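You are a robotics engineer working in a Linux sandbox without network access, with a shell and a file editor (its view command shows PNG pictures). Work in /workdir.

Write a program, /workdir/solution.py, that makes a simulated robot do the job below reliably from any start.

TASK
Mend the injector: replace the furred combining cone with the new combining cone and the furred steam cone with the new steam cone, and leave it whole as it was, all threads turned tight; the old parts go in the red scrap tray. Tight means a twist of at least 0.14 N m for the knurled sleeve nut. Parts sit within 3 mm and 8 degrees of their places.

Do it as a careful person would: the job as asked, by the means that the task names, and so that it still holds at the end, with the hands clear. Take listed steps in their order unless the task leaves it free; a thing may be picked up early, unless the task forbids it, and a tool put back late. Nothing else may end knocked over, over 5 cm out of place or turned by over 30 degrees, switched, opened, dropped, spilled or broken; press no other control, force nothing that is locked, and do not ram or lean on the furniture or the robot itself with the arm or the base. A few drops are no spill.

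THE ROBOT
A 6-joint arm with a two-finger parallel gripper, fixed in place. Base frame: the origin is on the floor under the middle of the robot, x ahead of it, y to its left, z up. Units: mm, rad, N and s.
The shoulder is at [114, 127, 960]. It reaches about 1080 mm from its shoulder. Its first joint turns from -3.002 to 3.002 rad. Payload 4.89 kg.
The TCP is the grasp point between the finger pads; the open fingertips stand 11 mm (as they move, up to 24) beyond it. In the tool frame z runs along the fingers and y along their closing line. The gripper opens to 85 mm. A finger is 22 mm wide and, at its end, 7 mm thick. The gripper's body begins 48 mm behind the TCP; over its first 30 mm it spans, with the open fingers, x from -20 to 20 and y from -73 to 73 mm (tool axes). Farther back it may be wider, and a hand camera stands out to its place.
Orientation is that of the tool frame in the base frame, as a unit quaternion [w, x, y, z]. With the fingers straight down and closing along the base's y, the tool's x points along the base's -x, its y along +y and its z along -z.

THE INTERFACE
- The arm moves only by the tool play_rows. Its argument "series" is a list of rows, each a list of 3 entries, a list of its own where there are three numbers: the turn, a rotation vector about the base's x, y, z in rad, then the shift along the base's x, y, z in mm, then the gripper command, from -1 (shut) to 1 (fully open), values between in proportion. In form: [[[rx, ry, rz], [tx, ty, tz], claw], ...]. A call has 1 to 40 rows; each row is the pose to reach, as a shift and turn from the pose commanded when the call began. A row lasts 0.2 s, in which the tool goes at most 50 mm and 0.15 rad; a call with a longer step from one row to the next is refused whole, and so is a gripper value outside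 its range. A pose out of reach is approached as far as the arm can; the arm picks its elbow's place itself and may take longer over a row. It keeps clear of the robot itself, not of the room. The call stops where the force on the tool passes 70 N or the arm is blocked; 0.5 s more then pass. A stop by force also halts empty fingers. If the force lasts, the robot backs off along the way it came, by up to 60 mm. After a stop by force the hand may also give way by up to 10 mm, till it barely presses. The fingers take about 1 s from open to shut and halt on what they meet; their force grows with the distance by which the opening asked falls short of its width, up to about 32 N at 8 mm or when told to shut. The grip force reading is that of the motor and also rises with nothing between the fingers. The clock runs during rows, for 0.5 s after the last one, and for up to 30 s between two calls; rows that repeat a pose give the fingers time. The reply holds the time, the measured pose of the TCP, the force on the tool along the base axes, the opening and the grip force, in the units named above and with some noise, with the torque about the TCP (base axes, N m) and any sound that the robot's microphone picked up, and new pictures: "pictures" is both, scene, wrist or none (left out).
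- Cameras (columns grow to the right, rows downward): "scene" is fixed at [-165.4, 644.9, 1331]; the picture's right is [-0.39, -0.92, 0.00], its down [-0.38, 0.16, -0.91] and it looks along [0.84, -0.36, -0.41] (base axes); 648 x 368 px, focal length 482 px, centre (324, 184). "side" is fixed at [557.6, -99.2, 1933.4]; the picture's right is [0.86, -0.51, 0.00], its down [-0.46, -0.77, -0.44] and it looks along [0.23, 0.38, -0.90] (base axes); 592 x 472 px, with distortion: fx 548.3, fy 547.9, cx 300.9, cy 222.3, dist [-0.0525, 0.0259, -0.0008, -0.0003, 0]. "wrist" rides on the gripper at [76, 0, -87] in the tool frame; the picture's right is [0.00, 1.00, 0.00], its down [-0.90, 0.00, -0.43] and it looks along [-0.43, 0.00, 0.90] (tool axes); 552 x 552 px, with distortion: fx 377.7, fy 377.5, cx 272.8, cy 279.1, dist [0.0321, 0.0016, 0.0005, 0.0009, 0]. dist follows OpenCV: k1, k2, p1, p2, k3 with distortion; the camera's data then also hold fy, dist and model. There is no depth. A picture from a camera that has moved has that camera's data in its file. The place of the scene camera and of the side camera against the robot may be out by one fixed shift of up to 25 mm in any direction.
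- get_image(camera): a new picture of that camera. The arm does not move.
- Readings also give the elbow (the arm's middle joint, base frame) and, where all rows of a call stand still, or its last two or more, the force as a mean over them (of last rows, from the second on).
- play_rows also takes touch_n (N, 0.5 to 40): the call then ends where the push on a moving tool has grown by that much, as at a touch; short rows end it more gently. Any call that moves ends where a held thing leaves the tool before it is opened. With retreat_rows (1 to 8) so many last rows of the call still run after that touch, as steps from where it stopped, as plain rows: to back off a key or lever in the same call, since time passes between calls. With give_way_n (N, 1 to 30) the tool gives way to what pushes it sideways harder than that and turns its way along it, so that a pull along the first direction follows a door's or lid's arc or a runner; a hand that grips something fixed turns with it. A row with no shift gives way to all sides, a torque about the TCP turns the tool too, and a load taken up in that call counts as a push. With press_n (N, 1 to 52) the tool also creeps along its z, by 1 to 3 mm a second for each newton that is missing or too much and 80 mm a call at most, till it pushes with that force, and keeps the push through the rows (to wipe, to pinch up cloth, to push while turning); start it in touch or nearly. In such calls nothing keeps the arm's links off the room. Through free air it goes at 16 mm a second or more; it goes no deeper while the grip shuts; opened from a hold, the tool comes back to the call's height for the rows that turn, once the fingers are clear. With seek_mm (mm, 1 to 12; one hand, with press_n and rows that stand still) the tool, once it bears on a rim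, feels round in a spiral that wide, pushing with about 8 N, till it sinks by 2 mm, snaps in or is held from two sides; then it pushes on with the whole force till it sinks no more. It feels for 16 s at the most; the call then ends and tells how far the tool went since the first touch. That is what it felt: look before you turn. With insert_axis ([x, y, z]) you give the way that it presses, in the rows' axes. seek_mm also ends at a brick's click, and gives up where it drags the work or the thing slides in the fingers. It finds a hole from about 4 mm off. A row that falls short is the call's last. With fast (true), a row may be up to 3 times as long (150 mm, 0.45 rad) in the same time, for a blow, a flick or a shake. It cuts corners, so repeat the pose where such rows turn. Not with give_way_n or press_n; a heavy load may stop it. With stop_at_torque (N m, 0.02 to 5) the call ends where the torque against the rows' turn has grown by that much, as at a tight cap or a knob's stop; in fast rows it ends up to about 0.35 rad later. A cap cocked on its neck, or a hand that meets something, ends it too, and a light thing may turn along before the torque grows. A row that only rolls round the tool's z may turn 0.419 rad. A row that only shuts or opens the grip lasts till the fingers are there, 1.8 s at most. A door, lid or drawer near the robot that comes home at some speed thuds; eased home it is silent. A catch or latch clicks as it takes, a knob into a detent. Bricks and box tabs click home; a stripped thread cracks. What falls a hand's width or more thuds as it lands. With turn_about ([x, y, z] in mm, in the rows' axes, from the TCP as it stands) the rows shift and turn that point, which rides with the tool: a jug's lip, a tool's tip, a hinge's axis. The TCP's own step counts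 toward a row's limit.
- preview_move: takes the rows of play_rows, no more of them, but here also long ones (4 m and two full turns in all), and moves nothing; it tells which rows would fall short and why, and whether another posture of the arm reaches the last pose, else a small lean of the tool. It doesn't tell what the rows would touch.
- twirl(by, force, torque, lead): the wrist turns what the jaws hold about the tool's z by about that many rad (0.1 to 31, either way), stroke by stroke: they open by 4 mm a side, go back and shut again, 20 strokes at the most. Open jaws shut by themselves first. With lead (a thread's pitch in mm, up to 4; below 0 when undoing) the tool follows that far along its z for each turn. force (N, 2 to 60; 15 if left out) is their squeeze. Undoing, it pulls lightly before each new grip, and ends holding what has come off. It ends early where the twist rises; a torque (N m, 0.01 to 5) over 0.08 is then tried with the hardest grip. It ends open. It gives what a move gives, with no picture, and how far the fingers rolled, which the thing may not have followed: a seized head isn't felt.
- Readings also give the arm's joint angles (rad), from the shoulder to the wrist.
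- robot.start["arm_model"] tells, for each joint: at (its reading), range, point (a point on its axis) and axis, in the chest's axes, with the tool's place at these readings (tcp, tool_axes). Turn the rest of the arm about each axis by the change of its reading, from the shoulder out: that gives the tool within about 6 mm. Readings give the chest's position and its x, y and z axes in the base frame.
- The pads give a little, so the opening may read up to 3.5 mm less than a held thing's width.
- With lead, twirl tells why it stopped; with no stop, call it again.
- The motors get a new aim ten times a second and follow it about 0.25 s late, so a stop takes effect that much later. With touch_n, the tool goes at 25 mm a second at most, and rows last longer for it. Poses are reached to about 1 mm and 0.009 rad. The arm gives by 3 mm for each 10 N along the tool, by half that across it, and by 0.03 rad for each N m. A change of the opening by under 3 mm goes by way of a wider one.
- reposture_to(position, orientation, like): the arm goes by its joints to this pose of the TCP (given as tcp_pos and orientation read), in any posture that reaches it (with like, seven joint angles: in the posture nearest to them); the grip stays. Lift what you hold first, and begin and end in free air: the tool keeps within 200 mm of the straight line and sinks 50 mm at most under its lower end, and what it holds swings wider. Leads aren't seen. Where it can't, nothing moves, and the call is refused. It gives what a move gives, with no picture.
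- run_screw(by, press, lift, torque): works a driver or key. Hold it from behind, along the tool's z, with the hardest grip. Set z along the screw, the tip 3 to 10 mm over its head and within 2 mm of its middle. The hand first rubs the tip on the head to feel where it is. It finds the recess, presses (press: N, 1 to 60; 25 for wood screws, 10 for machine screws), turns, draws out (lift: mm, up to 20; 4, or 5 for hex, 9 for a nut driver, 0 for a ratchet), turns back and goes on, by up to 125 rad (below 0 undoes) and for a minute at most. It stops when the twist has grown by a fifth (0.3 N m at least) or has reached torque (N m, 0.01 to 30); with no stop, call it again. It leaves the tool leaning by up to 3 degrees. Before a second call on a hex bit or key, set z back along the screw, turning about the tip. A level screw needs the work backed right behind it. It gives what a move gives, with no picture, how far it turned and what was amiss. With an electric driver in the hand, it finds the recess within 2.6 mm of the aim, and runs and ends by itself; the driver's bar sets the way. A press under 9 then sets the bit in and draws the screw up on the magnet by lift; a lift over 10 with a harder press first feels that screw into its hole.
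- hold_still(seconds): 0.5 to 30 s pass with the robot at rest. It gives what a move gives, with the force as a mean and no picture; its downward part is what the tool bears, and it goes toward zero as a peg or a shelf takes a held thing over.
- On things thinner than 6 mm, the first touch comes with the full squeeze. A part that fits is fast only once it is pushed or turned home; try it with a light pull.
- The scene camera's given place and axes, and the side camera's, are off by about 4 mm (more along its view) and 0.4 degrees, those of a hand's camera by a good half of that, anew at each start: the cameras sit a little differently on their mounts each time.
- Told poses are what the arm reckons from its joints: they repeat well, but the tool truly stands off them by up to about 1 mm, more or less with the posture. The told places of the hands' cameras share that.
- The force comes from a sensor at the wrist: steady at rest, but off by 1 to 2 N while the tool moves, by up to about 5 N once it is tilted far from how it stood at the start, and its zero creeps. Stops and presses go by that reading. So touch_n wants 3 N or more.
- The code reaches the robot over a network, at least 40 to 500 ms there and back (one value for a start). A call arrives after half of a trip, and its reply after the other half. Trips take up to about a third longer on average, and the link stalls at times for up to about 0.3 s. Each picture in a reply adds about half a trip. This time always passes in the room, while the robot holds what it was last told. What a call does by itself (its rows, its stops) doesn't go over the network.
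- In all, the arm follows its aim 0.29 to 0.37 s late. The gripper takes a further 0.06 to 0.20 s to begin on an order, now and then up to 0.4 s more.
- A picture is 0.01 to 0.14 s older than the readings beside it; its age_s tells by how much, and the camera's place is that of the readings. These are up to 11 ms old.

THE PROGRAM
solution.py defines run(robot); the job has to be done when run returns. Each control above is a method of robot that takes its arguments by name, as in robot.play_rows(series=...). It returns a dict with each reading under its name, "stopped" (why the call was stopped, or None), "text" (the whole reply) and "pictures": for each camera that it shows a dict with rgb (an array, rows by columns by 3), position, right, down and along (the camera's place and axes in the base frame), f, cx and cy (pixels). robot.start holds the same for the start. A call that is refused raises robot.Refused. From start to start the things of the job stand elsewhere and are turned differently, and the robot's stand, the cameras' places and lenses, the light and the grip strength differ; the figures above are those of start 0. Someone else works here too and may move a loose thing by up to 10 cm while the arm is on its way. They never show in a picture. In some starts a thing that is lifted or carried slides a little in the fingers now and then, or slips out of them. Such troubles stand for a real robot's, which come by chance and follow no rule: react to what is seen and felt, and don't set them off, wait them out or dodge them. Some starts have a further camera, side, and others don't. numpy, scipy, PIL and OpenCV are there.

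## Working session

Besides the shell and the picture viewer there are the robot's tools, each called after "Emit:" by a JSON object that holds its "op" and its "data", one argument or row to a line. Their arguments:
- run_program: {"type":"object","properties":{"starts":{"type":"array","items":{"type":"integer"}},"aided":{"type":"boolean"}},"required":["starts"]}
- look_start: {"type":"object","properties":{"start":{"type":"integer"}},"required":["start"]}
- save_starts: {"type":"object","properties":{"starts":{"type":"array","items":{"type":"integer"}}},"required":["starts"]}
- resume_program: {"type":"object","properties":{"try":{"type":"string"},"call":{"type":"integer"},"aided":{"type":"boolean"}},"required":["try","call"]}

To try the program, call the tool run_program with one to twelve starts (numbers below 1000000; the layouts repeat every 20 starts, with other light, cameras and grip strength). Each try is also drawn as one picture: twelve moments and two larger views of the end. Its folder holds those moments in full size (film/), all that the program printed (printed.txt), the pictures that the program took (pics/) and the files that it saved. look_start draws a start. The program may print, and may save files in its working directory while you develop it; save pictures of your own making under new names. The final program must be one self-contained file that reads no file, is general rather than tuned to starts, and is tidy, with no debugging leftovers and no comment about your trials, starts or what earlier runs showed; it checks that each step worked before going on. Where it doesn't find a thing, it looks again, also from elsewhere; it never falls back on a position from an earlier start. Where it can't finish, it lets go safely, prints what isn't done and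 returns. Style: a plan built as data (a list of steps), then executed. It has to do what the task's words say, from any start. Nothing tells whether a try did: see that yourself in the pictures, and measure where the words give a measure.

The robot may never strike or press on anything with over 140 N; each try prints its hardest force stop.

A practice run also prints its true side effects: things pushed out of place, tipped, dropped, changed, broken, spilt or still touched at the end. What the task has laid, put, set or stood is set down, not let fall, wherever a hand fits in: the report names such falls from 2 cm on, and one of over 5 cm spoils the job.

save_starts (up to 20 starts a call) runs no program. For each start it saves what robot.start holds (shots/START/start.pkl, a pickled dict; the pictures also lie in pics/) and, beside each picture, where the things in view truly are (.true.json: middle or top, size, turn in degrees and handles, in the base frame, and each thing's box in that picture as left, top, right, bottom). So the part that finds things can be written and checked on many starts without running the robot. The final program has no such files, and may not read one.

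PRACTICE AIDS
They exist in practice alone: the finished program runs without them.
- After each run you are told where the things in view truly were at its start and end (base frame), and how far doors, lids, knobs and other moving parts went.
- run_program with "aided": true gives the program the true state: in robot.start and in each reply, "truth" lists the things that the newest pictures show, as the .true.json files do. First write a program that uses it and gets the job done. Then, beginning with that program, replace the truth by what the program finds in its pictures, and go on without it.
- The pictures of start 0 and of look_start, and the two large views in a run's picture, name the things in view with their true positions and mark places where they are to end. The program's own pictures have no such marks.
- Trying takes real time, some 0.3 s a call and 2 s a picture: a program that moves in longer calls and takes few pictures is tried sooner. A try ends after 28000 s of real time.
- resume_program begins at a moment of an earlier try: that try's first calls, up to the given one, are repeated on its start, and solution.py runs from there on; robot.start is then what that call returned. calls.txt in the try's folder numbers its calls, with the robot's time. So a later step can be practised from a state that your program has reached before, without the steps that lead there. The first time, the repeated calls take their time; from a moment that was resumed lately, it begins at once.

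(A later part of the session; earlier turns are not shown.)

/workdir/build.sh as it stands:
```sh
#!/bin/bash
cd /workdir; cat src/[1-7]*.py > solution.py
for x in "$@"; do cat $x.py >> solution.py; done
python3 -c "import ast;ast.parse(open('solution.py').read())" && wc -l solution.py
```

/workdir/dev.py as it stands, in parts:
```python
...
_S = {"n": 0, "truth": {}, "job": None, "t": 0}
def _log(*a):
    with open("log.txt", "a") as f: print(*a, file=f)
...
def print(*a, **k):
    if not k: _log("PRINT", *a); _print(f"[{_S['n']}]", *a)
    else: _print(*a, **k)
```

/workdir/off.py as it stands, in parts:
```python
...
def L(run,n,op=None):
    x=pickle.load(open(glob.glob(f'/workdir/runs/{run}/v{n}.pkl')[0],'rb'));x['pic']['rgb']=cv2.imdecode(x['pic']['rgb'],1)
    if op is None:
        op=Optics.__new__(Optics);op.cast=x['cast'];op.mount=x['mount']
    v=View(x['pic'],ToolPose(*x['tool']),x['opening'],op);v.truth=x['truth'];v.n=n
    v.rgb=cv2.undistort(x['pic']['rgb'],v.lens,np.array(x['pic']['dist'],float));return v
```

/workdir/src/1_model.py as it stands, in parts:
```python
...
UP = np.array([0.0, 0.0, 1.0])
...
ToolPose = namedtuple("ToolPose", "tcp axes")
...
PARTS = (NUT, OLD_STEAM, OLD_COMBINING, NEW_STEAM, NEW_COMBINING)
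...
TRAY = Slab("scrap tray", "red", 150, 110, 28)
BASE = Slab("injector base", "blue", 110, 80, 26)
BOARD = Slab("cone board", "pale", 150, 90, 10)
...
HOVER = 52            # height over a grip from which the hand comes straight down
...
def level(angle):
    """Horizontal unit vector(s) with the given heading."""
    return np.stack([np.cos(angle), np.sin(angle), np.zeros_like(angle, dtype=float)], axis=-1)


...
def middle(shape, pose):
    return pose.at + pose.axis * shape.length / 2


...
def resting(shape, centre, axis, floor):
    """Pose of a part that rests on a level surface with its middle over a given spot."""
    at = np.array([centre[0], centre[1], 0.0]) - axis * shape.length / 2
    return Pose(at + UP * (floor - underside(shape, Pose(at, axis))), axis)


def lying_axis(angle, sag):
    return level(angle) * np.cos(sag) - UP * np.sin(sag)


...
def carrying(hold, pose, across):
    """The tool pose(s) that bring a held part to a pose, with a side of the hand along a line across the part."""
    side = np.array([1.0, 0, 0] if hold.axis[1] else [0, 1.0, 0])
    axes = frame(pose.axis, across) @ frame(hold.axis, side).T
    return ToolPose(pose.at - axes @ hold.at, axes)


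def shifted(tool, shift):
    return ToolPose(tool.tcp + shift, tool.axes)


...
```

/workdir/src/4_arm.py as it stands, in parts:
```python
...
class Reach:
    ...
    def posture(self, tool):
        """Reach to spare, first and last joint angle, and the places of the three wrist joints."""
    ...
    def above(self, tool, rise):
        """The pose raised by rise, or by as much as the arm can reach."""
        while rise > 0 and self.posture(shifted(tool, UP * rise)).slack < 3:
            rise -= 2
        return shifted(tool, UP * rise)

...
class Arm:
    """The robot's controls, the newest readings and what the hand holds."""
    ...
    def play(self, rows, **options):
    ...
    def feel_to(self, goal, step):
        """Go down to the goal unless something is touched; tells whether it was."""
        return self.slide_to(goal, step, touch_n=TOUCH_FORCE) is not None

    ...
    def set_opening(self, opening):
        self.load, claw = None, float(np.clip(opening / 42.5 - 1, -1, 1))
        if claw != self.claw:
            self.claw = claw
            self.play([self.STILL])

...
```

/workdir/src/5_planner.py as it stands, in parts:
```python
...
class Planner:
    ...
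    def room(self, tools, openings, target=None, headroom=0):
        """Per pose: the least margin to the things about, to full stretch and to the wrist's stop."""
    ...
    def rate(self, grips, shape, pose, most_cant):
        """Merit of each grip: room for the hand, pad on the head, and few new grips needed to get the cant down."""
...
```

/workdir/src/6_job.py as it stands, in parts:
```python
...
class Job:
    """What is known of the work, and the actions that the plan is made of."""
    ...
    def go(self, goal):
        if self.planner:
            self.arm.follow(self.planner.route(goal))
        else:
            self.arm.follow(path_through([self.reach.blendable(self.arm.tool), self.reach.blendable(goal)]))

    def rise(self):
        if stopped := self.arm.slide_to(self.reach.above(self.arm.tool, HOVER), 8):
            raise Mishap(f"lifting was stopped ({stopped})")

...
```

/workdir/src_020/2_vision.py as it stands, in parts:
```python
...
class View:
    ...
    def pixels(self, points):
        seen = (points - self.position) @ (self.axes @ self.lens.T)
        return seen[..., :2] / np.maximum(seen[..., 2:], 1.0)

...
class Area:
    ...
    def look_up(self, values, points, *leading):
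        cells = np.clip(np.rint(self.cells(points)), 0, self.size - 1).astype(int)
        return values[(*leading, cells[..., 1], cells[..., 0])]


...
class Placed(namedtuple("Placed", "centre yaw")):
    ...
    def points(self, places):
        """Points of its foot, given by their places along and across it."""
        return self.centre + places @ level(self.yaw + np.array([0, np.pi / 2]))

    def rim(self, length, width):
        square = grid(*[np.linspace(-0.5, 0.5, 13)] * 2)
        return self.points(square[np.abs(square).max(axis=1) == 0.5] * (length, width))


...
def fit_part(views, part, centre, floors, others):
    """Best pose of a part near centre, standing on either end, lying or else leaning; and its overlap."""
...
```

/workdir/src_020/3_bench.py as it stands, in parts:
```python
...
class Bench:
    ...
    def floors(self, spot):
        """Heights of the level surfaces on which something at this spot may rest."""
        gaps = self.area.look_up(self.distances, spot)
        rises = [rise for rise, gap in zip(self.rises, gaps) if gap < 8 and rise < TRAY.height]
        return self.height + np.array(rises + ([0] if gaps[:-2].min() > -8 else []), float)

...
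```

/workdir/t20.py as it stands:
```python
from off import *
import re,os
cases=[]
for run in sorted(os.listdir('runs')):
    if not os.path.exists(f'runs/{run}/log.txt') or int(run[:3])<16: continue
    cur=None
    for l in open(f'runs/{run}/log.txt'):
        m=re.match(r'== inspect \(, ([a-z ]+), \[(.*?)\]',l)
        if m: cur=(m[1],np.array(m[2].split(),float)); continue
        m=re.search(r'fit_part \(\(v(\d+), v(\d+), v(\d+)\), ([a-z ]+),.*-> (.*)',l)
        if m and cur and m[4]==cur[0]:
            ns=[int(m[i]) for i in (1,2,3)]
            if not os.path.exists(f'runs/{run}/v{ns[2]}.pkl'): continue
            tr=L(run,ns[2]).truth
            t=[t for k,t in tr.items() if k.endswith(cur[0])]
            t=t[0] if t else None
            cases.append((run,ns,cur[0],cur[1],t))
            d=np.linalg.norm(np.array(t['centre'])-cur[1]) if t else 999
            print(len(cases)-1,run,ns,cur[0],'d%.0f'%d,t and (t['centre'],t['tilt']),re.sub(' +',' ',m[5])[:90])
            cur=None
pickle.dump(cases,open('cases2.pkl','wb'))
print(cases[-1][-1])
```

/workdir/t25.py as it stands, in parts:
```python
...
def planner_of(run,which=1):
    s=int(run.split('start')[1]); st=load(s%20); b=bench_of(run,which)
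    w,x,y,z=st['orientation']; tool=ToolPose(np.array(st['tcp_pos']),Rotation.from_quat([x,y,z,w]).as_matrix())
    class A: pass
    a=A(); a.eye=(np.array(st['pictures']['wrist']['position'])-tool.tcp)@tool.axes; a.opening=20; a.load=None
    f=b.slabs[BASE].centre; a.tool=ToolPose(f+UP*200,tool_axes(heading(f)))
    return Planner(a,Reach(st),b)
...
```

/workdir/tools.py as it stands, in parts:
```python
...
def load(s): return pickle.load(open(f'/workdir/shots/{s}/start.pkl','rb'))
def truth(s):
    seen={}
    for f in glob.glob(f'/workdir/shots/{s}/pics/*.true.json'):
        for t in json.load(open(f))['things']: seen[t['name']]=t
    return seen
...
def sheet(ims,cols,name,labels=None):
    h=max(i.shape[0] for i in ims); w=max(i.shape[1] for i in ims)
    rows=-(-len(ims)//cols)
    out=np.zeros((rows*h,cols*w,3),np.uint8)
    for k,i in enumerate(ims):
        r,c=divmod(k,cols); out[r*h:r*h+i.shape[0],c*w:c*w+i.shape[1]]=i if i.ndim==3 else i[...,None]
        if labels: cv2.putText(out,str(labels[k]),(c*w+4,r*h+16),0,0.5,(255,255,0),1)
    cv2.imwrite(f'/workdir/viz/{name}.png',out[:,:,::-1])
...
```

```bash
cd /workdir && python3 t36.py 226 245 289 262 233 235 200 270 278 2>&1 | cut -c1-200
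```

```text
226 sleeve nut [386.69 743.83 877.69] [ 0.92 -0.38  0.  ]
   grasp [407.62 739.49 887.95] z [ 0.  0. -1.] roll 0.00 hold [ 4.   21.   10.26] cant 1.57 w 42 room [4.5] 0.1s
   put [412.42 638.64 873.69] [0.97 0.26 0.  ] fall 0.0 0.3s
   grasp [407.3  637.26 889.25] z [ 0.69  0.19 -0.7 ] roll 0.00 hold [-7.47  0.   14.64] cant 0.77 w 27.2 room [13.77] 0.1s
   put [432.7  644.07 902.09] [ 0. -0. -1.] fall 0.0 0.5s
   grasp [432.7  644.07 894.01] z [ 0.  0. -1.] roll 0.00 hold [-0.    0.   -8.08] cant 0.00 w 27.2 room [25.17] 0.2s
245 furred steam cone [721.46 364.19 865.97] [-0.44  0.9   0.  ]
   grasp [713.83 379.56 887.5 ] z [-0.09  0.18 -0.98] roll 0.00 hold [-21.1    0.    17.68] cant 1.37 w 12.0 room [-5.43] 0.1s
   put [533.95 512.28 869.97] [-0. -1. -0.] fall 4.0 0.1s
289 new steam cone [732.9  426.27 865.54] [0.69 0.72 0.  ]
   grasp [736.14 438.37 887.24] z [ 0.18 -0.17 -0.97] roll 0.00 hold [ 0.44 11.   22.51] cant 1.57 w 22 room [2.1] 0.1s
   put [539.09 565.87 865.54] [0.97 0.26 0.  ] fall 0.0 0.4s
   grasp [534.59 564.67 885.87] z [ 0.69  0.19 -0.7 ] roll 0.00 hold [-11.34   0.    17.51] cant 0.77 w 12.0 room [4.13] 0.1s
262 furred steam cone [531.04 633.78 870.29] [-0.27 -0.96  0.  ]
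   grasp [526.92 619.35 890.11] z [ 0.  0. -1.] roll 0.00 hold [-15.    -0.    19.82] cant 1.57 w 12.0 room [3.97] 0.1s
   put [580.99 596.39 870.29] [ 0.5  -0.87  0.  ] fall 4.0 0.1s
233 new combining cone [767.03 378.88 869.95] [-0.95  0.16 -0.26]
   grasp [760.81 379.93 887.42] z [ 0.38 -0.06 -0.92] roll 0.00 hold [ 1.    0.   18.55] cant 1.71 w 15.0 room [3.72] 0.1s
   put [594.69 687.58 867.84] [-0.71  0.71  0.  ] fall 1.0 0.4s
   grasp [598.46 683.81 885.6 ] z [-0.51  0.51 -0.7 ] roll 0.00 hold [-9.73  0.   16.88] cant 0.77 w 15.0 room [3.91] 0.1s
235 sleeve nut [475.31 498.85 872.96] [ 0.17  0.99 -0.  ]
   grasp [474.43 493.63 888.52] z [ 0.12  0.71 -0.7 ] roll 0.00 hold [-7.47  0.   14.64] cant 0.77 w 27.2 room [13.77] 0.1s
   put [704.79 513.48 901.36] [ 0. -0. -1.] fall 0.0 0.5s
   grasp [704.79 513.48 893.28] z [ 0.  0. -1.] roll 0.00 hold [ 0.    0.   -8.08] cant 0.00 w 27.2 room [29.37] 0.2s
200 new steam cone [846.96 319.36 866.16] [-0.55  0.83  0.  ]
   grasp [836.04 335.83 887.94] z [ 0.31 -0.47 -0.83] roll 0.00 hold [-4.    0.   29.13] cant 2.17 w 12.0 room [-1.5] 0.1s
   put [407.07 715.   866.16] [ 0.87 -0.5  -0.  ] fall 0.0 0.4s
   grasp [403.04 717.33 886.49] z [ 0.62 -0.36 -0.7 ] roll 0.00 hold [-11.34   0.    17.51] cant 0.77 w 12.0 room [4.13] 0.1s
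270 furred steam cone [648.36 512.73 875.67] [-0.99  0.15  0.  ]
   grasp [646.87 512.95 895.5 ] z [ 0.  0. -1.] roll 0.00 hold [-1.5   0.   19.82] cant 1.57 w 12.0 room [3.97] 0.1s
   put [376.77 781.85 869.67] [0.97 0.26 0.  ] fall 4.0 0.1s
278 furred steam cone [541.47 639.95 865.68] [-0.31  0.95  0.  ]
   grasp [532.25 652.74 888.49] z [ 0.19  0.06 -0.98] roll -0.20 hold [15.   -0.   23.33] cant 1.57 w 12.0 room [3.3] 0.1s
   put [437.09 713.36 869.68] [0.87 0.5  0.  ] fall 4.0 0.1s
```

```bash
cd /workdir && cat > t41.py <<'E'
from off import *
from t25 import *
import sys
cases=pickle.load(open('cases2.pkl','rb'))
P={p.name:p for p in PARTS}
ims=[];lab=[]
for k,which in ((245,2),(289,3),(200,1)):
    run,ns,name,spot,t=cases[k]
    p=planner_of(run,which); b=p.bench
    vs=[L(run,n) for n in ns]; part=P[name]
    pose,ov=fit_part(vs,part,spot,b.floors(spot),b.fixtures)
    print(k,b.slabs[BOARD],[ (n,x['centre'],x['yaw']) for n,x in vs[0].truth.items() if 'board' in n], 'gap',b.area.look_up(b.distances,middle(part.shape,pose)))
    for kind in (side_grips,end_grips):
        g=kind(part.shape,pose); m=p.rate(g,part.shape,pose,np.pi); r=p.room(g.tools,(g.width,g.width+8),middle(part.shape,pose),HOVER)
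        print(kind.__name__,m.max(),r[m.argmax()],r.max(), p.reach.posture(shifted(g.tools,UP*HOVER)).slack.max())
    for v in vs:
        im=v.rgb.copy()
        if b.slabs[BOARD]:
          for q in v.pixels(b.slabs[BOARD].rim(150,90)+UP*10): cv2.circle(im,tuple(int(x) for x in q),2,(255,0,0),-1)
        c=v.pixels(middle(part.shape,pose)).astype(int); x0,y0=np.clip(c-130,0,552-260)
        ims.append(im[y0:y0+260,x0:x0+260]); lab.append(k)
sheet(ims,3,'a',lab)
E
python3 t41.py
```

```text
245 Placed(centre=array([726.09, 296.83, 859.97]), yaw=np.float64(2.49420049656566)) [('cone board', [727.0, 297.0, 873.0], -37.0)] gap [160.47 160.47  81.82 114.2    9.89 209.39 209.39]
side_grips -13.564879716330278 -4.63970947265625 0.8242819702036286 247.61704309624918
end_grips -12.909235046629652 -4.5 -4.199999809265137 213.61215799576314
289 Placed(centre=array([779.81, 350.14, 859.54]), yaw=np.float64(2.27205630976709)) [('cone board', [778.0, 350.0, 873.0], -50.0)] gap [227.35 227.35  50.37  78.57  13.8  197.4  197.4 ]
side_grips -10.971041283506036 -5.4334716796875 -1.5 271.23080216530786
end_grips 0.5353244909452217 4.5 4.5 104.80389770691306
200 Placed(centre=array([738.15, 366.98, 860.16]), yaw=np.float64(2.4087775406515233)) [('cone board', [737.0, 367.0, 873.0], -42.0)] gap [358.58 358.58 205.99 218.98  26.4   16.8   16.8 ]
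side_grips -6.643971012306919 -1.5 4.199999809265137 164.7434983962453
end_grips -inf -64.1906967163086 -61.73488998413086 123.36386541448906
```

View /workdir/viz/a.png

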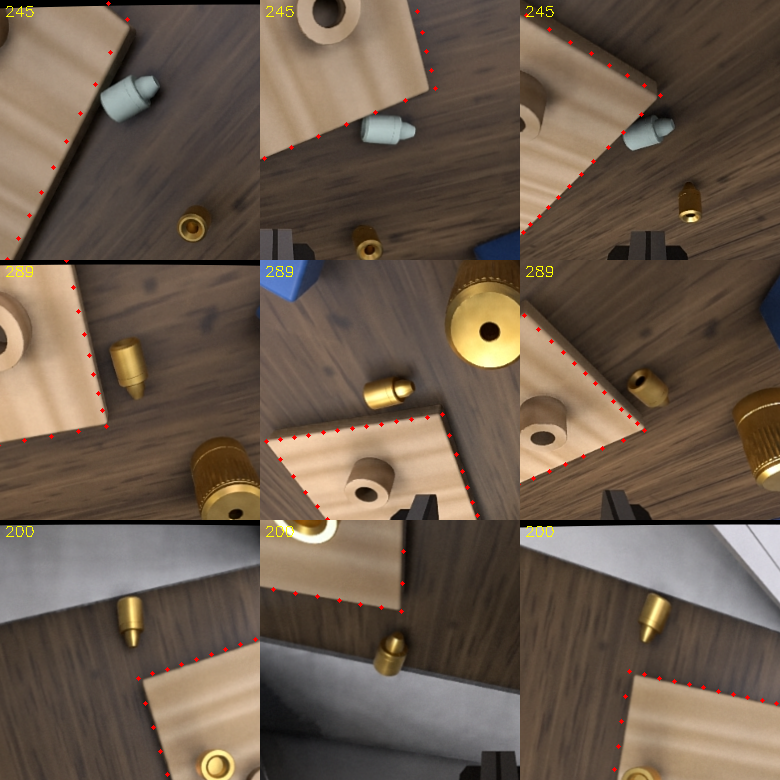

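```bash
cd /workdir && python3 t20.py | python3 -c "
import sys,re
rows=[]
for l in sys.stdin:
    m=re.match(r'(\d+) (\S+) .*\] ([a-z ]+) d(\d+) .*, ([\d.]+)\) *$',l)
    if m: rows.append((int(m[4]),float(m[5]),m[1],m[2],m[3]))
print('false',sorted([r for r in rows if r[0]>25],key=lambda r:-r[1])[:14])
print('true',sorted([r for r in rows if r[0]<=25],key=lambda r:r[1])[:14],len(rows))
"; cat t28.py; cat t33.py
```

```text
false [(73, 0.957, '162', '017_start51', 'sleeve nut'), (72, 0.957, '166', '017_start51', 'sleeve nut'), (72, 0.951, '170', '017_start51', 'sleeve nut'), (72, 0.946, '171', '017_start51', 'sleeve nut'), (266, 0.694, '40', '016_start8', 'new combining cone'), (133, 0.688, '0', '016_start10', 'new combining cone'), (178, 0.668, '232', '020_start34', 'new combining cone'), (135, 0.656, '93', '017_start30', 'new combining cone'), (332, 0.644, '109', '017_start33', 'new combining cone'), (82, 0.627, '86', '017_start26', 'sleeve nut'), (1173, 0.49, '91', '017_start26', 'sleeve nut'), (1173, 0.484, '89', '017_start26', 'sleeve nut'), (1173, 0.459, '92', '017_start26', 'sleeve nut'), (1173, 0.455, '90', '017_start26', 'sleeve nut')]
true [(6, 0.654, '108', '017_start33', 'new combining cone'), (6, 0.665, '110', '017_start33', 'new combining cone'), (3, 0.713, '111', '017_start33', 'new combining cone'), (5, 0.775, '147', '017_start51', 'furred steam cone'), (5, 0.802, '262', '020_start37', 'furred steam cone'), (2, 0.814, '188', '018_start22', 'new steam cone'), (17, 0.819, '277', '020_start39', 'sleeve nut'), (2, 0.822, '243', '020_start35', 'new combining cone'), (3, 0.834, '263', '020_start37', 'furred combining cone'), (4, 0.836, '187', '018_start22', 'new combining cone'), (2, 0.839, '266', '020_start37', 'new steam cone'), (3, 0.843, '100', '017_start30',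 'furred steam cone'), (2, 0.848, '190', '018_start22', 'new steam cone'), (1, 0.848, '236', '020_start34', 'new combining cone')] 296
from off import *
import sys
cases=pickle.load(open('cases2.pkl','rb'))
ims=[];lab=[]
for k in map(int,sys.argv[1:]):
    run,ns,name,spot,t=cases[k]
    for n in ns:
        v=L(run,n); c=np.array(t['centre']); u=v.pixels(c); r=30/v.mm_per_pixel(c); z=110/r
        im=crop(v.rgb,u[0],u[1],r,z)[:219,:219]; ims.append(np.clip(im*1.3,0,255).astype(np.uint8))
        lab.append(f'{k} t{t["tilt"]} {v.mm_per_pixel(c):.2f}')
sheet(ims,6,'a',lab)
from off import *
from t25 import *
import sys
cases=pickle.load(open('cases2.pkl','rb'))
P={p.name:p for p in PARTS}; B={}
res={}
for k in range(int(sys.argv[1]),len(cases),2):
    if 116<k<142 or k>153: continue
    run,ns,name,spot,t=cases[k]
    b=B[run]=B.get(run) or bench_of(run,1)
    vs=[L(run,n) for n in ns]; part=P[name]
    near=np.linalg.norm(np.array(t['centre'])-spot)<30
    pose,ov=fit_part(vs,part,spot,b.floors(spot),b.fixtures)
    riv=max(fit_part(vs,r,spot,b.floors(spot),b.fixtures)[1] for r in PARTS if r.colour==part.colour and r is not part)
    err=np.linalg.norm(middle(part.shape,pose)-t['centre']) if near else 0
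    tilt=np.degrees(np.arccos(-pose.axis[2]))
    if not near or ov<0.82 or ov-riv<0.1 or err>2.5 or (part is not NUT and abs(tilt-t['tilt'])>12): print(k,name,'TRUE' if near else 'false','err %.1f ov %.2f riv %.2f tilt %d/%d'%(err,ov,riv,tilt,t['tilt']))
```

```bash
cd /workdir && sed -i 's/if 116<k<142 or k>153: continue/if 116<k<142 or 153<k<176: continue/' t33.py && (timeout 560 python3 t33.py 0 > o0.txt 2>&1 & timeout 560 python3 t33.py 1 > o1.txt 2>&1; wait); cat o0.txt o1.txt | sort -n | cut -c1-120
```

```text
(no output)
```

```bash
cd /workdir && (nohup python3 -u t33.py 0 > o0.txt 2>&1 &) ; (nohup python3 -u t33.py 1 > o1.txt 2>&1 &) ; ./build.sh dev probe; sed -n 1,3p runs/020_start32/calls.txt | cut -c1-200; ./lg 020_start32 100 141 q | cut -c1-150 | head -40; ./lg 020_start40 225 252 q | cut -c1-150
```

```text
1609 solution.py
1 2.0 s play_rows
2 5.0 s play_rows
3 5.9 s play_rows
101 t207 play39 T4 <[548.8 623.7 1000.3] yaw45 tilt0> roll-0.05 w0.0 T0.02 STOP row 29: touch
 . feel_top (152) -> 976.065
== pick (sleeve nut, ([549.07 623.19 976.07], [-0. -0. -1.]), 3.142)
 . last_look (sleeve nut, ([549.07 623.19 976.07], [-0. -0. -1.])) -> ([549.07 623.59 976.07], [-0. -0. -1.])
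106 t221 play14 T4 <[549.2 623.5 972. ] yaw-90 tilt1> roll2.31 w34.8 T0.02
107 t222 play4 T4 <[549.2 623.4 967.7] yaw-90 tilt0> roll2.30 w34.8 T0.0
 . placement (([640.89 644.4 860.09], [664.89 620.4 860.09], [696.89 604.4 860.09], [464.89 628.4 860.09], [720.89 580.4 860.09], [432.89 644.4 860.09
== set_down (<[664.7 620.5 893.7] yaw-210 tilt0>)
 . FAULTS ['sleeve nut', 'new steam cone']
 . carry rows 30 top 1100.0
PRINT INJECTED DROP sleeve nut scrap tray [456. 716. 986.]
PRINT unscrew the sleeve nut and stand it aside: the sleeve nut slipped out of the fingers
== regroup ()
== survey ([549.21 623.33 860.09], 860.089)
 . bench 860.0887922570478 {'scrap tray': ([438.7, 754.7], 151), 'injector base': ([549.1, 623.9], 112), 'cone board': ([685.5, 500.6], 151)} [[405.0,
131 t276 play39 T4 <[549.4 623.8 991.1] yaw45 tilt0> roll-0.05 w0.0 T0.01 STOP row 34: touch
 . feel_top (152) -> 966.865
 . fit_part v121 sleeve nut -> (([386.24 742.85 877.69], [0.96 -0.29 0. ]), 0.866)
== inspect (sleeve nut, [405.09 735.29 878.09])
 . fit_part v134 sleeve nut -> (([386.69 743.83 877.69], [0.92 -0.38 0. ]), 0.901)
 . right_way_round ((v134, v136, v139), ([386.69 743.83 877.69], [0.92 -0.38 0. ])) -> ([386.69 743.83 877.69], [0.92 -0.38 0. ])
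== pick (sleeve nut, ([386.69 743.83 877.69], [0.92 -0.38 0. ]), 3.142)
 . grasp (shape42, ([386.69 743.83 877.69], [0.92 -0.38 0. ]), 3.142) -> <[391.3 741.9 895. ] yaw-23 tilt23>
 . room [-3.3] Hold([11.36 0. 14. ],-67.1deg)
 . last_look (sleeve nut, ([386.69 743.83 877.69], [0.92 -0.38 0. ])) -> ([386.69 743.83 877.69], [0.92 -0.38 0. ])
PRINT fit the new steam cone: the new steam cone slipped out of the fingers
== regroup ()
== survey ([648.45 508.75 859.54], 859.537)
 . bench 859.5370185225187 {'scrap tray': ([529.1, 674.5], 166), 'injector base': ([649.7, 508.8], 176), 'cone board': ([779.7, 350.1], 130)} [[740.0,
240 t490 play39 T4 <[649.1 509.5 975.4] yaw30 tilt0> roll0.02 w0.0 T-0.01 STOP row 34: touch
 . feel_top (137) -> 951.166
== bring_onto_injector (new steam cone, 0.900, 7)
== sight_injector ()
 . fit_part v230 new steam cone -> (([733.6 425.83 865.54], [0.67 0.74 0. ]), 0.811)
== inspect (new steam cone, [740.48 432.99 865.54])
 . fit_part v246 new steam cone -> (([732.9 426.27 865.54], [0.69 0.72 0. ]), 0.898)
== pick (new steam cone, ([732.9 426.27 865.54], [0.69 0.72 0. ]), 0.900)
 . grasp (shape22, ([732.9 426.27 865.54], [0.69 0.72 0. ]), 0.900) -> <[738. 431.6 887.1] yaw46 tilt11>
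 . room [-5.43] Hold([11.54 0. 19.62],-78.5deg)
 . last_look (new steam cone, ([732.9 426.27 865.54], [0.69 0.72 0. ])) -> ([732.9 426.27 865.54], [0.69 0.72 0. ])
```

```bash
cd /workdir && cat > fault3.py <<'E'


_lower = Job.lower
def _lo(self, goal, margin):
    F = _S.setdefault("fault", None)
    if F is None:
        rng = np.random.default_rng(int(self.arm.robot.start["pictures"]["scene"]["rgb"].astype(np.int64).sum()))
        F = _S["fault"] = {"rng": rng, "left": [PARTS[i] for i in rng.choice(5, 3, replace=False, p=[.25, .15, .15, .2, .25])]}
        _log("   . FAULTS", [p.name for p in F["left"]])
    load, rng = self.arm.load, F["rng"]
    if load.part in F["left"]:
        F["left"].remove(load.part)
        b, shape = self.bench, load.part.shape
        for _ in range(600):
            slab = [TRAY, TRAY, BASE, BOARD, BOARD][rng.integers(5)]
            if not b.slabs[slab]: continue
            gap = -(shape.radius + 9) if slab is TRAY else shape.radius + 4
            u, s = rng.uniform(-0.25, 0.25), rng.choice([-1, 1])
            if rng.random() < 0.5: place, ang = (u * slab.length, s * (slab.width / 2 + gap)), 0
            else: place, ang = (s * (slab.length / 2 + gap), u * slab.width), np.pi / 2
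            spot = b.slabs[slab].points(np.array(place)); ang += b.slabs[slab].yaw + np.pi * rng.integers(2)
            if b.area.look_up(b.depth, spot) < 90: continue
            axis = lying_axis(ang, rng.uniform(0.6, 0.8))
            tool = carrying(load.hold, resting(shape, spot, axis, b.height + slab.height + 4), level(ang + np.pi / 2 * rng.choice([-1, 1])))
            if tool.axes[2, 2] > -0.55: continue
            if self.planner.room(ToolPose(tool.tcp[None], tool.axes[None]), (load.hold.jaws,), headroom=HOVER)[0] > 2: break
        else:
            return _lower(self, goal, margin)
        self.go(self.reach.above(tool, HOVER)); self.arm.feel_to(tool, 4)
        self.arm.set_opening(load.hold.jaws); self.rise(); self.arm.set_opening(0); self.arm.load = load
        print("INJECTED DROP", load.part.name, slab.name, self.arm.tool.tcp.round())
        self.arm.play([Arm.STILL])
    return _lower(self, goal, margin)
Job.lower = _lo
E
./build.sh dev probe fault3
```

```text
1643 solution.py
```

Emit:
{"op": "run_program", "data": {
  "starts": [32,35,40,21,24,29,37,38],
  "aided": true
}}

```text
start 32: the program ran to its end; ended at 852 s after 361 calls; force stops 0; side effects: none; picture: runs/021_start32/film.png
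truly, at the start (base frame, mm): injector body middle [549.0, 624.0, 899.0], turned -85.0 degrees; new combining cone middle [570.0, 453.0, 874.0], turned -138.0 degrees; new steam cone middle [521.0, 510.0, 871.0], turned -136.0 degrees; knurled sleeve nut middle [549.0, 624.0, 951.0], turned -85.0 degrees; red scrap tray top [439.0, 754.0, 864.0], turned 150.0 degrees
truly, at the end (base frame, mm): injector body middle [549.0, 624.0, 899.0], turned -85.0 degrees; new combining cone middle [570.0, 453.0, 874.0], turned -138.0 degrees; new steam cone middle [521.0, 510.0, 871.0], turned -136.0 degrees; knurled sleeve nut middle [620.0, 436.0, 874.0], turned 180.0 degrees; furred combining cone middle [598.0, 613.0, 867.0], turned 15.0 degrees; red scrap tray top [439.0, 754.0, 864.0], turned 151.0 degrees; cone board middle [686.0, 500.0, 873.0], turned -29.0 degrees; red scrap tray middle [439.0, 754.0, 874.0], turned -29.0 degrees
truly, parts that move: whistle valve lever turns from 0 (shut) to 12 (open) degrees: -0 at the start, -0 to -0 on the way, -0 at the end; cross slide handwheel turns from 0 (shut) to 360 (open) degrees: 0 at the start, 0 to 0 on the way, 0 at the end; large carriage handwheel turns from 0 (shut) to 360 (open) degrees: -0 at the start, -0 to -0 on the way, -0 at the end; feed lever turns from 0 (shut) to 50 (open) degrees: 0 at the start, 0 to 0 on the way, 0 at the end; tool post lever turns from 0 (shut) to 90 (open) degrees: 0 at the start, 0 to 0 on the way, 0 at the end; top slide slides from -8 (shut) to 30 (open) mm: -0 at the start, -0 to -0 on the way, -0 at the end; small top slide handwheel turns from 0 (shut) to 360 (open) degrees: -0 at the start, -0 to -0 on the way, -0 at the end; cross slide slides from -20 (shut) to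 12 (open) mm: 0 at the start, 0 to 0 on the way, 0 at the end
[90] INJECTED DROP sleeve nut scrap tray [486. 730. 976.]
[92] unscrew the sleeve nut and stand it aside: the sleeve nut slipped out of the fingers
[139] INJECTED DROP furred steam cone cone board [599. 515. 950.]
[141] put the furred steam cone in the scrap tray: the furred steam cone slipped out of the fingers
[191] INJECTED DROP furred combining cone injector base [604. 604. 974.]
[193] put the furred combining cone in the scrap tray: the furred combining cone slipped out of the fingers
[220] put the furred combining cone in the scrap tray: the fingers did not close on the furred combining cone
[248] put the furred combining cone in the scrap tray: the fingers did not close on the furred combining cone
[273] put the furred combining cone in the scrap tray: the fingers met something on the way to the furred combining cone
[295] put the furred combining cone in the scrap tray: there is no room for the fingers
[315] put the furred combining cone in the scrap tray: there is no room for the fingers
[335] put the furred combining cone in the scrap tray: there is no room for the fingers
[359] put the furred combining cone in the scrap tray: the fingers met something on the way to the furred combining cone
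[361] Not done: put the furred combining cone in the scrap tray; fit the new combining cone; fit the new steam cone; screw the sleeve nut on tight; probe; take the hand clear

start 35: the program ran to its end; ended at 845 s after 387 calls; force stops 0; side effects: none; picture: runs/021_start35/film.png
truly, at the start (base frame, mm): injector body middle [719.0, 514.0, 899.0], turned -32.0 degrees; new combining cone middle [768.0, 251.0, 884.0], turned -95.0 degrees; new steam cone middle [765.0, 396.0, 871.0], turned 60.0 degrees; knurled sleeve nut middle [719.0, 514.0, 951.0], turned -32.0 degrees; red scrap tray top [518.0, 523.0, 864.0], turned 124.0 degrees; cone board middle [727.0, 297.0, 873.0], turned -37.0 degrees
truly, at the end (base frame, mm): injector body middle [706.0, 607.0, 899.0], turned -31.0 degrees; new combining cone middle [569.0, 499.0, 871.0], turned 132.0 degrees; new steam cone middle [765.0, 396.0, 871.0], turned 60.0 degrees; knurled sleeve nut middle [677.0, 436.0, 874.0], turned 15.0 degrees; furred combining cone middle [501.0, 544.0, 871.0], turned -128.0 degrees; furred steam cone middle [535.0, 501.0, 875.0], turned -67.0 degrees; red scrap tray top [520.0, 524.0, 864.0], turned 124.0 degrees; red scrap tray middle [520.0, 524.0, 874.0], turned -56.0 degrees; cone board middle [727.0, 297.0, 873.0], turned -37.0 degrees; cross slide handwheel middle [835.0, 625.0, 998.0], turned to 0.0 degrees (shut 0.0, open 360.0)
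truly, parts that move: whistle valve lever turns from 0 (shut) to 12 (open) degrees: -0 at the start, -0 to -0 on the way, -0 at the end; direction switch turns from -45 (shut) to 45 (open) degrees: 45 at the start, 45 to 45 on the way, 45 at the end; speed dial turns from -120 (shut) to 120 (open) degrees: 40 at the start, 40 to 40 on the way, 40 at the end; red stop button slides from 0 (shut) to 5 (open) mm: -0 at the start, -0 to -0 on the way, -0 at the end; cross slide handwheel turns from 0 (shut) to 360 (open) degrees: 0 at the start, 0 to 0 on the way, 0 at the end; green start button slides from 0 (shut) to 5 (open) mm: -0 at the start, -0 to -0 on the way, -0 at the end; tool post lever turns from 0 (shut) to 90 (open) degrees: 0 at the start, 0 to 0 on the way, 0 at the end; large carriage handwheel turns from 0 (shut) to 360 (open) degrees: -0 at the start, -0 to -0 on the way, -0 at the end
[91] INJECTED DROP sleeve nut scrap tray [555. 525. 975.]
[93] unscrew the sleeve nut and stand it aside: the sleeve nut slipped out of the fingers
[156] INJECTED DROP furred combining cone injector base [708. 581. 973.]
[158] put the furred combining cone in the scrap tray: the furred combining cone slipped out of the fingers
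[216] INJECTED DROP new combining cone scrap tray [546. 550. 976.]
[218] fit the new combining cone: the new combining cone slipped out of the fingers
[246] fit the new combining cone: the fingers met something on the way to the new combining cone
[274] fit the new combining cone: the fingers met something on the way to the new combining cone
[302] fit the new combining cone: the fingers met something on the way to the new combining cone
[330] fit the new combining cone: the fingers met something on the way to the new combining cone
[358] fit the new combining cone: the fingers met something on the way to the new combining cone
[372] fit the new combining cone: the injector is no longer where it was
[385] fit the new combining cone: the injector is no longer where it was
[387] Not done: fit the new combining cone; fit the new steam cone; screw the sleeve nut on tight; probe; take the hand clear

start 40: the program ran to its end; ended at 667 s after 311 calls; force stops 0; side effects: none; picture: runs/021_start40/film.png
truly, at the start (base frame, mm): injector body middle [649.0, 509.0, 899.0], turned -5.0 degrees; new combining cone middle [688.0, 314.0, 874.0], turned 82.0 degrees; new steam cone middle [748.0, 408.0, 881.0], turned -176.0 degrees; knurled sleeve nut middle [649.0, 509.0, 951.0], turned -5.0 degrees; red scrap tray top [528.0, 674.0, 864.0], turned 166.0 degrees
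truly, at the end (base frame, mm): injector body middle [649.0, 509.0, 899.0], turned -5.0 degrees; new combining cone middle [688.0, 314.0, 874.0], turned 82.0 degrees; new steam cone middle [748.0, 408.0, 881.0], turned -176.0 degrees; knurled sleeve nut middle [549.0, 541.0, 874.0], turned -105.0 degrees; furred combining cone middle [504.0, 664.0, 878.0], turned -92.0 degrees; furred steam cone middle [557.0, 669.0, 875.0], turned -49.0 degrees; red scrap tray top [528.0, 674.0, 864.0], turned 166.0 degrees; cone board middle [778.0, 350.0, 873.0], turned -50.0 degrees; red scrap tray middle [528.0, 674.0, 874.0], turned -14.0 degrees
truly, parts that move: whistle valve lever turns from 0 (shut) to 12 (open) degrees: -0 at the start, -0 to -0 on the way, -0 at the end; cross slide handwheel turns from 0 (shut) to 360 (open) degrees: 0 at the start, 0 to 0 on the way, 0 at the end; tool post lever turns from 0 (shut) to 90 (open) degrees: 0 at the start, 0 to 0 on the way, 0 at the end; large carriage handwheel turns from 0 (shut) to 360 (open) degrees: -0 at the start, -0 to -0 on the way, -0 at the end; feed lever turns from 0 (shut) to 50 (open) degrees: 0 at the start, 0 to 0 on the way, 0 at the end; top slide slides from -8 (shut) to 30 (open) mm: -0 at the start, -0 to -0 on the way, -0 at the end; small top slide handwheel turns from 0 (shut) to 360 (open) degrees: -0 at the start, -0 to -0 on the way, -0 at the end; cross slide slides from -20 (shut) to 12 (open) mm: 0 at the start, 0 to 0 on the way, 0 at the end
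[90] INJECTED DROP sleeve nut scrap tray [545. 705. 977.]
[92] unscrew the sleeve nut and stand it aside: the sleeve nut slipped out of the fingers
[157] INJECTED DROP furred combining cone scrap tray [492. 725. 972.]
[159] put the furred combining cone in the scrap tray: the furred combining cone slipped out of the fingers
[187] put the furred combining cone in the scrap tray: the fingers did not close on the furred combining cone
[209] put the furred combining cone in the scrap tray: the furred combining cone was not found
[229] put the furred combining cone in the scrap tray: the furred combining cone was not found
[249] put the furred combining cone in the scrap tray: the furred combining cone was not found
[269] put the furred combining cone in the scrap tray: the furred combining cone was not found
[289] put the furred combining cone in the scrap tray: the furred combining cone was not found
[309] put the furred combining cone in the scrap tray: the furred combining cone was not found
[311] Not done: put the furred combining cone in the scrap tray; fit the new combining cone; fit the new steam cone; screw the sleeve nut on tight; probe; take the hand clear

start 21: the program ran to its end; ended at 723 s after 312 calls; force stops 0; side effects: none; picture: runs/021_start21/film.png
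truly, at the start (base frame, mm): injector body middle [675.0, 556.0, 899.0], turned -41.0 degrees; new combining cone middle [581.0, 506.0, 874.0], turned -52.0 degrees; new steam cone middle [712.0, 614.0, 871.0], turned 24.0 degrees; knurled sleeve nut middle [675.0, 556.0, 951.0], turned -41.0 degrees; red scrap tray top [558.0, 716.0, 864.0], turned 126.0 degrees
truly, at the end (base frame, mm): injector body middle [675.0, 556.0, 899.0], turned -41.0 degrees; new combining cone middle [581.0, 506.0, 874.0], turned -52.0 degrees; new steam cone middle [714.0, 623.0, 866.0], turned -55.0 degrees; knurled sleeve nut middle [698.0, 448.0, 881.0], turned -3.0 degrees; furred combining cone middle [708.0, 602.0, 867.0], turned 52.0 degrees; furred steam cone middle [509.0, 755.0, 870.0], turned -63.0 degrees; red scrap tray top [559.0, 716.0, 864.0], turned 126.0 degrees; red scrap tray middle [559.0, 716.0, 874.0], turned -54.0 degrees; cone board middle [825.0, 438.0, 873.0], turned -74.0 degrees
truly, parts that move: whistle valve lever turns from 0 (shut) to 12 (open) degrees: -0 at the start, -0 to -0 on the way, -0 at the end; cross slide handwheel turns from 0 (shut) to 360 (open) degrees: 0 at the start, 0 to 0 on the way, 0 at the end; large carriage handwheel turns from 0 (shut) to 360 (open) degrees: -0 at the start, -0 to -0 on the way, -0 at the end; feed lever turns from 0 (shut) to 50 (open) degrees: 0 at the start, 0 to 0 on the way, 0 at the end; tool post lever turns from 0 (shut) to 90 (open) degrees: 0 at the start, 0 to 0 on the way, 0 at the end; top slide slides from -8 (shut) to 30 (open) mm: -0 at the start, -0 to -0 on the way, -0 at the end; red stop button slides from 0 (shut) to 5 (open) mm: -0 at the start, -0 to -0 on the way, -0 at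 the end; direction switch turns from -45 (shut) to 45 (open) degrees: 45 at the start, 45 to 45 on the way, 45 at the end
[105] INJECTED DROP furred steam cone scrap tray [509. 755. 968.]
[107] put the furred steam cone in the scrap tray: the furred steam cone slipped out of the fingers
[131] put the furred steam cone in the scrap tray: the fingers met something on the way to the furred steam cone
[167] INJECTED DROP furred combining cone injector base [692. 610. 970.]
[169] put the furred combining cone in the scrap tray: the furred combining cone slipped out of the fingers
[190] put the furred combining cone in the scrap tray: there is no room for the fingers
[210] put the furred combining cone in the scrap tray: there is no room for the fingers
[230] put the furred combining cone in the scrap tray: there is no room for the fingers
[250] put the furred combining cone in the scrap tray: there is no room for the fingers
[270] put the furred combining cone in the scrap tray: there is no room for the fingers
[290] put the furred combining cone in the scrap tray: there is no room for the fingers
[310] put the furred combining cone in the scrap tray: there is no room for the fingers
[312] Not done: put the furred combining cone in the scrap tray; fit the new combining cone; fit the new steam cone; screw the sleeve nut on tight; probe; take the hand clear

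start 24: the program ran to its end; ended at 887 s after 359 calls; force stops 0; side effects: none; picture: runs/021_start24/film.png
truly, at the start (base frame, mm): injector body middle [652.0, 513.0, 899.0], turned -36.0 degrees; new combining cone middle [773.0, 369.0, 884.0], turned 12.0 degrees; new steam cone middle [841.0, 329.0, 866.0], turned -145.0 degrees; knurled sleeve nut middle [652.0, 513.0, 951.0], turned -36.0 degrees; red scrap tray top [537.0, 644.0, 864.0], turned 126.0 degrees
truly, at the end (base frame, mm): injector body middle [713.0, 585.0, 899.0], turned -26.0 degrees; new combining cone middle [559.0, 594.0, 871.0], turned 121.0 degrees; new steam cone middle [841.0, 329.0, 866.0], turned -145.0 degrees; knurled sleeve nut middle [759.0, 479.0, 881.0], turned -4.0 degrees; furred combining cone middle [538.0, 646.0, 878.0], turned -20.0 degrees; furred steam cone middle [532.0, 588.0, 870.0], turned -141.0 degrees; red scrap tray top [537.0, 645.0, 864.0], turned 126.0 degrees; red scrap tray middle [537.0, 645.0, 874.0], turned -54.0 degrees; cone board middle [737.0, 367.0, 873.0], turned -42.0 degrees; cross slide handwheel middle [835.0, 695.0, 998.0], turned to 0.0 degrees (shut 0.0, open 360.0)
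truly, parts that move: whistle valve lever turns from 0 (shut) to 12 (open) degrees: -0 at the start, -0 to -0 on the way, -0 at the end; cross slide handwheel turns from 0 (shut) to 360 (open) degrees: 0 at the start, 0 to 0 on the way, 0 at the end; tool post lever turns from 0 (shut) to 90 (open) degrees: 0 at the start, 0 to 0 on the way, 0 at the end; large carriage handwheel turns from 0 (shut) to 360 (open) degrees: -0 at the start, -0 to -0 on the way, -0 at the end; feed lever turns from 0 (shut) to 50 (open) degrees: 0 at the start, 0 to 0 on the way, 0 at the end; top slide slides from -8 (shut) to 30 (open) mm: -0 at the start, -0 to -0 on the way, -0 at the end; small top slide handwheel turns from 0 (shut) to 360 (open) degrees: -0 at the start, -0 to -0 on the way, -0 at the end; cross slide slides from -20 (shut) to 12 (open) mm: 0 at the start, 0 to 0 on the way, 0 at the end
[108] INJECTED DROP furred steam cone scrap tray [518. 602. 966.]
[110] put the furred steam cone in the scrap tray: the furred steam cone slipped out of the fingers
[134] put the furred steam cone in the scrap tray: the fingers met something on the way to the furred steam cone
[194] INJECTED DROP new combining cone scrap tray [556. 587. 970.]
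[196] fit the new combining cone: the new combining cone slipped out of the fingers
[223] fit the new combining cone: the fingers met something on the way to the new combining cone
[250] fit the new combining cone: the fingers met something on the way to the new combining cone
[277] fit the new combining cone: the fingers met something on the way to the new combining cone
[304] fit the new combining cone: the fingers met something on the way to the new combining cone
[318] fit the new combining cone: the injector is no longer where it was
[331] fit the new combining cone: the injector is no longer where it was
[357] fit the new combining cone: the fingers met something on the way to the new combining cone
[359] Not done: fit the new combining cone; fit the new steam cone; screw the sleeve nut on tight; probe; take the hand clear

start 29: the program ran to its end; ended at 982 s after 425 calls; force stops 0; side effects: none; picture: runs/021_start29/film.png
truly, at the start (base frame, mm): injector body middle [664.0, 612.0, 899.0], turned -82.0 degrees; new combining cone middle [763.0, 333.0, 884.0], turned 110.0 degrees; new steam cone middle [729.0, 381.0, 881.0], turned -46.0 degrees; knurled sleeve nut middle [664.0, 612.0, 951.0], turned -82.0 degrees; red scrap tray top [490.0, 530.0, 864.0], turned 135.0 degrees; red scrap tray middle [490.0, 530.0, 874.0], turned -45.0 degrees
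truly, at the end (base frame, mm): injector body middle [664.0, 612.0, 899.0], turned -82.0 degrees; new combining cone middle [664.0, 612.0, 938.0], turned -18.0 degrees; new steam cone middle [664.0, 612.0, 956.0], turned 51.0 degrees; knurled sleeve nut middle [664.0, 612.0, 951.0], turned -143.0 degrees; furred combining cone middle [466.0, 542.0, 871.0], turned -129.0 degrees; furred steam cone middle [509.0, 511.0, 875.0], turned -97.0 degrees; red scrap tray top [490.0, 531.0, 864.0], turned 136.0 degrees; red scrap tray middle [490.0, 531.0, 874.0], turned -44.0 degrees; cross slide handwheel middle [835.0, 625.0, 998.0], turned to 0.0 degrees (shut 0.0, open 360.0); union nut middle [502.0, 757.0, 888.0], turned -33.0 degrees; whistle valve lever middle [488.0, 765.0, 893.0], turned to -0.0 degrees (shut 0.0, open 12.0); whistle valve middle [502.0, 756.0, 875.0], turned -33.0 degrees; cone board middle [760.0, 315.0, 873.0], turned -63.0 degrees
truly, parts that move: whistle valve lever turns from 0 (shut) to 12 (open) degrees: -0 at the start, -0 to -0 on the way, -0 at the end; direction switch turns from -45 (shut) to 45 (open) degrees: 45 at the start, 45 to 45 on the way, 45 at the end; red isolator switch turns from 0 (shut) to 90 (open) degrees: 90 at the start, 90 to 90 on the way, 90 at the end; red stop button slides from 0 (shut) to 5 (open) mm: -0 at the start, -0 to -0 on the way, -0 at the end; cross slide handwheel turns from 0 (shut) to 360 (open) degrees: 0 at the start, 0 to 0 on the way, 0 at the end; tool post lever turns from 0 (shut) to 90 (open) degrees: 0 at the start, 0 to 0 on the way, 0 at the end; speed dial turns from -120 (shut) to 120 (open) degrees: 40 at the start, 40 to 40 on the way, 40 at the end; green start button slides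 from 0 (shut) to 5 (open) mm: -0 at the start, -0 to -0 on the way, -0 at the end
[91] INJECTED DROP sleeve nut scrap tray [527. 540. 976.]
[93] unscrew the sleeve nut and stand it aside: the sleeve nut slipped out of the fingers
[157] INJECTED DROP furred combining cone cone board [793. 375. 957.]
[159] put the furred combining cone in the scrap tray: the furred combining cone slipped out of the fingers
[218] INJECTED DROP new combining cone scrap tray [512. 564. 972.]
[220] fit the new combining cone: the new combining cone slipped out of the fingers
[248] fit the new combining cone: the fingers met something on the way to the new combining cone
[421] PROBE held 0.22
[425] The injector is mended.

start 37: the program ran to its end; ended at 1152 s after 435 calls; force stops 0; side effects: none; picture: runs/021_start37/film.png
truly, at the start (base frame, mm): injector body middle [689.0, 484.0, 899.0], turned -67.0 degrees; new combining cone middle [793.0, 240.0, 874.0], turned 147.0 degrees; new steam cone middle [759.0, 441.0, 866.0], turned 38.0 degrees; knurled sleeve nut middle [689.0, 484.0, 951.0], turned -67.0 degrees; red scrap tray top [561.0, 602.0, 864.0], turned 148.0 degrees; cone board middle [817.0, 363.0, 873.0], turned -46.0 degrees
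truly, at the end (base frame, mm): injector body middle [689.0, 484.0, 899.0], turned -67.0 degrees; new combining cone middle [552.0, 556.0, 871.0], turned 174.0 degrees; new steam cone middle [759.0, 441.0, 866.0], turned 38.0 degrees; knurled sleeve nut middle [601.0, 468.0, 881.0], turned -108.0 degrees; furred combining cone middle [588.0, 589.0, 871.0], turned 5.0 degrees; furred steam cone middle [532.0, 652.0, 870.0], turned 80.0 degrees; red scrap tray top [560.0, 604.0, 864.0], turned 151.0 degrees; red scrap tray middle [560.0, 604.0, 874.0], turned -29.0 degrees; cone board middle [817.0, 363.0, 873.0], turned -46.0 degrees
truly, parts that move: whistle valve lever turns from 0 (shut) to 12 (open) degrees: -0 at the start, -0 to -0 on the way, -0 at the end; cross slide handwheel turns from 0 (shut) to 360 (open) degrees: 0 at the start, 0 to 0 on the way, 0 at the end; large carriage handwheel turns from 0 (shut) to 360 (open) degrees: -0 at the start, -0 to -0 on the way, -0 at the end; feed lever turns from 0 (shut) to 50 (open) degrees: 0 at the start, 0 to 0 on the way, 0 at the end; tool post lever turns from 0 (shut) to 90 (open) degrees: 0 at the start, 0 to 0 on the way, 0 at the end; top slide slides from -8 (shut) to 30 (open) mm: -0 at the start, -0 to -0 on the way, -0 at the end; small top slide handwheel turns from 0 (shut) to 360 (open) degrees: -0 at the start, -0 to -0 on the way, -0 at the end; cross slide slides from -20 (shut) to 12 (open) mm: 0 at the start, 0 to 0 on the way, 0 at the end
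[109] INJECTED DROP furred steam cone scrap tray [550. 658. 968.]
[111] put the furred steam cone in the scrap tray: the furred steam cone slipped out of the fingers
[135] put the furred steam cone in the scrap tray: the fingers met something on the way to the furred steam cone
[171] INJECTED DROP furred combining cone scrap tray [584. 633. 977.]
[173] put the furred combining cone in the scrap tray: the furred combining cone slipped out of the fingers
[230] INJECTED DROP new combining cone scrap tray [549. 566. 975.]
[232] fit the new combining cone: the new combining cone slipped out of the fingers
[263] fit the new combining cone: the fingers did not close on the new combining cone
[294] fit the new combining cone: the fingers did not close on the new combining cone
[322] fit the new combining cone: the fingers met something on the way to the new combining cone
[350] fit the new combining cone: the fingers met something on the way to the new combining cone
[378] fit the new combining cone: the fingers met something on the way to the new combining cone
[405] fit the new combining cone: the fingers met something on the way to the new combining cone
[433] fit the new combining cone: the fingers met something on the way to the new combining cone
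[435] Not done: fit the new combining cone; fit the new steam cone; screw the sleeve nut on tight; probe; take the hand clear

start 38: the program ran to its end; ended at 726 s after 338 calls; force stops 0; side effects: none; picture: runs/021_start38/film.png
truly, at the start (base frame, mm): injector body middle [564.0, 669.0, 899.0], turned -83.0 degrees; new combining cone middle [678.0, 426.0, 884.0], turned 135.0 degrees; new steam cone middle [693.0, 524.0, 871.0], turned 68.0 degrees; knurled sleeve nut middle [564.0, 669.0, 951.0], turned -83.0 degrees; red scrap tray top [373.0, 781.0, 864.0], turned 101.0 degrees
truly, at the end (base frame, mm): injector body middle [565.0, 741.0, 899.0], turned -81.0 degrees; new combining cone middle [351.0, 842.0, 878.0], turned -8.0 degrees; new steam cone middle [693.0, 524.0, 871.0], turned 68.0 degrees; knurled sleeve nut middle [560.0, 569.0, 881.0], turned -75.0 degrees; furred combining cone middle [330.0, 791.0, 871.0], turned 178.0 degrees; furred steam cone middle [387.0, 784.0, 870.0], turned 105.0 degrees; red scrap tray top [373.0, 781.0, 864.0], turned 101.0 degrees; red scrap tray middle [373.0, 781.0, 874.0], turned -79.0 degrees; cone board middle [634.0, 474.0, 873.0], turned -50.0 degrees; cross slide handwheel middle [728.0, 802.0, 998.0], turned to 0.0 degrees (shut 0.0, open 360.0)
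truly, parts that move: cross slide handwheel turns from 0 (shut) to 360 (open) degrees: 0 at the start, 0 to 0 on the way, 0 at the end; whistle valve lever turns from 0 (shut) to 12 (open) degrees: -0 at the start, -0 to -0 on the way, -0 at the end; tool post lever turns from 0 (shut) to 90 (open) degrees: 0 at the start, 0 to 0 on the way, 0 at the end; large carriage handwheel turns from 0 (shut) to 360 (open) degrees: -0 at the start, -0 to -0 on the way, -0 at the end; feed lever turns from 0 (shut) to 50 (open) degrees: 0 at the start, 0 to 0 on the way, 0 at the end; top slide slides from -8 (shut) to 30 (open) mm: -0 at the start, -0 to -0 on the way, -0 at the end; small top slide handwheel turns from 0 (shut) to 360 (open) degrees: -0 at the start, -0 to -0 on the way, -0 at the end; cross slide slides from -20 (shut) to 12 (open) mm: 0 at the start, 0 to 0 on the way, 0 at the end
[106] INJECTED DROP furred steam cone scrap tray [408. 808. 966.]
[108] put the furred steam cone in the scrap tray: the furred steam cone slipped out of the fingers
[158] INJECTED DROP furred combining cone scrap tray [332. 787. 974.]
[160] put the furred combining cone in the scrap tray: the furred combining cone slipped out of the fingers
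[188] put the furred combining cone in the scrap tray: the fingers did not close on the furred combining cone
[230] INJECTED DROP new combining cone scrap tray [347. 837. 970.]
[232] fit the new combining cone: the new combining cone slipped out of the fingers
[262] fit the new combining cone: the new combining cone was not found
[276] fit the new combining cone: the injector is no longer where it was
[288] fit the new combining cone: the arm fell short of its goal
[300] fit the new combining cone: the arm fell short of its goal
[312] fit the new combining cone: the arm fell short of its goal
[324] fit the new combining cone: the arm fell short of its goal
[336] fit the new combining cone: the arm fell short of its goal
[338] Not done: fit the new combining cone; fit the new steam cone; screw the sleeve nut on tight; probe; take the hand clear
```

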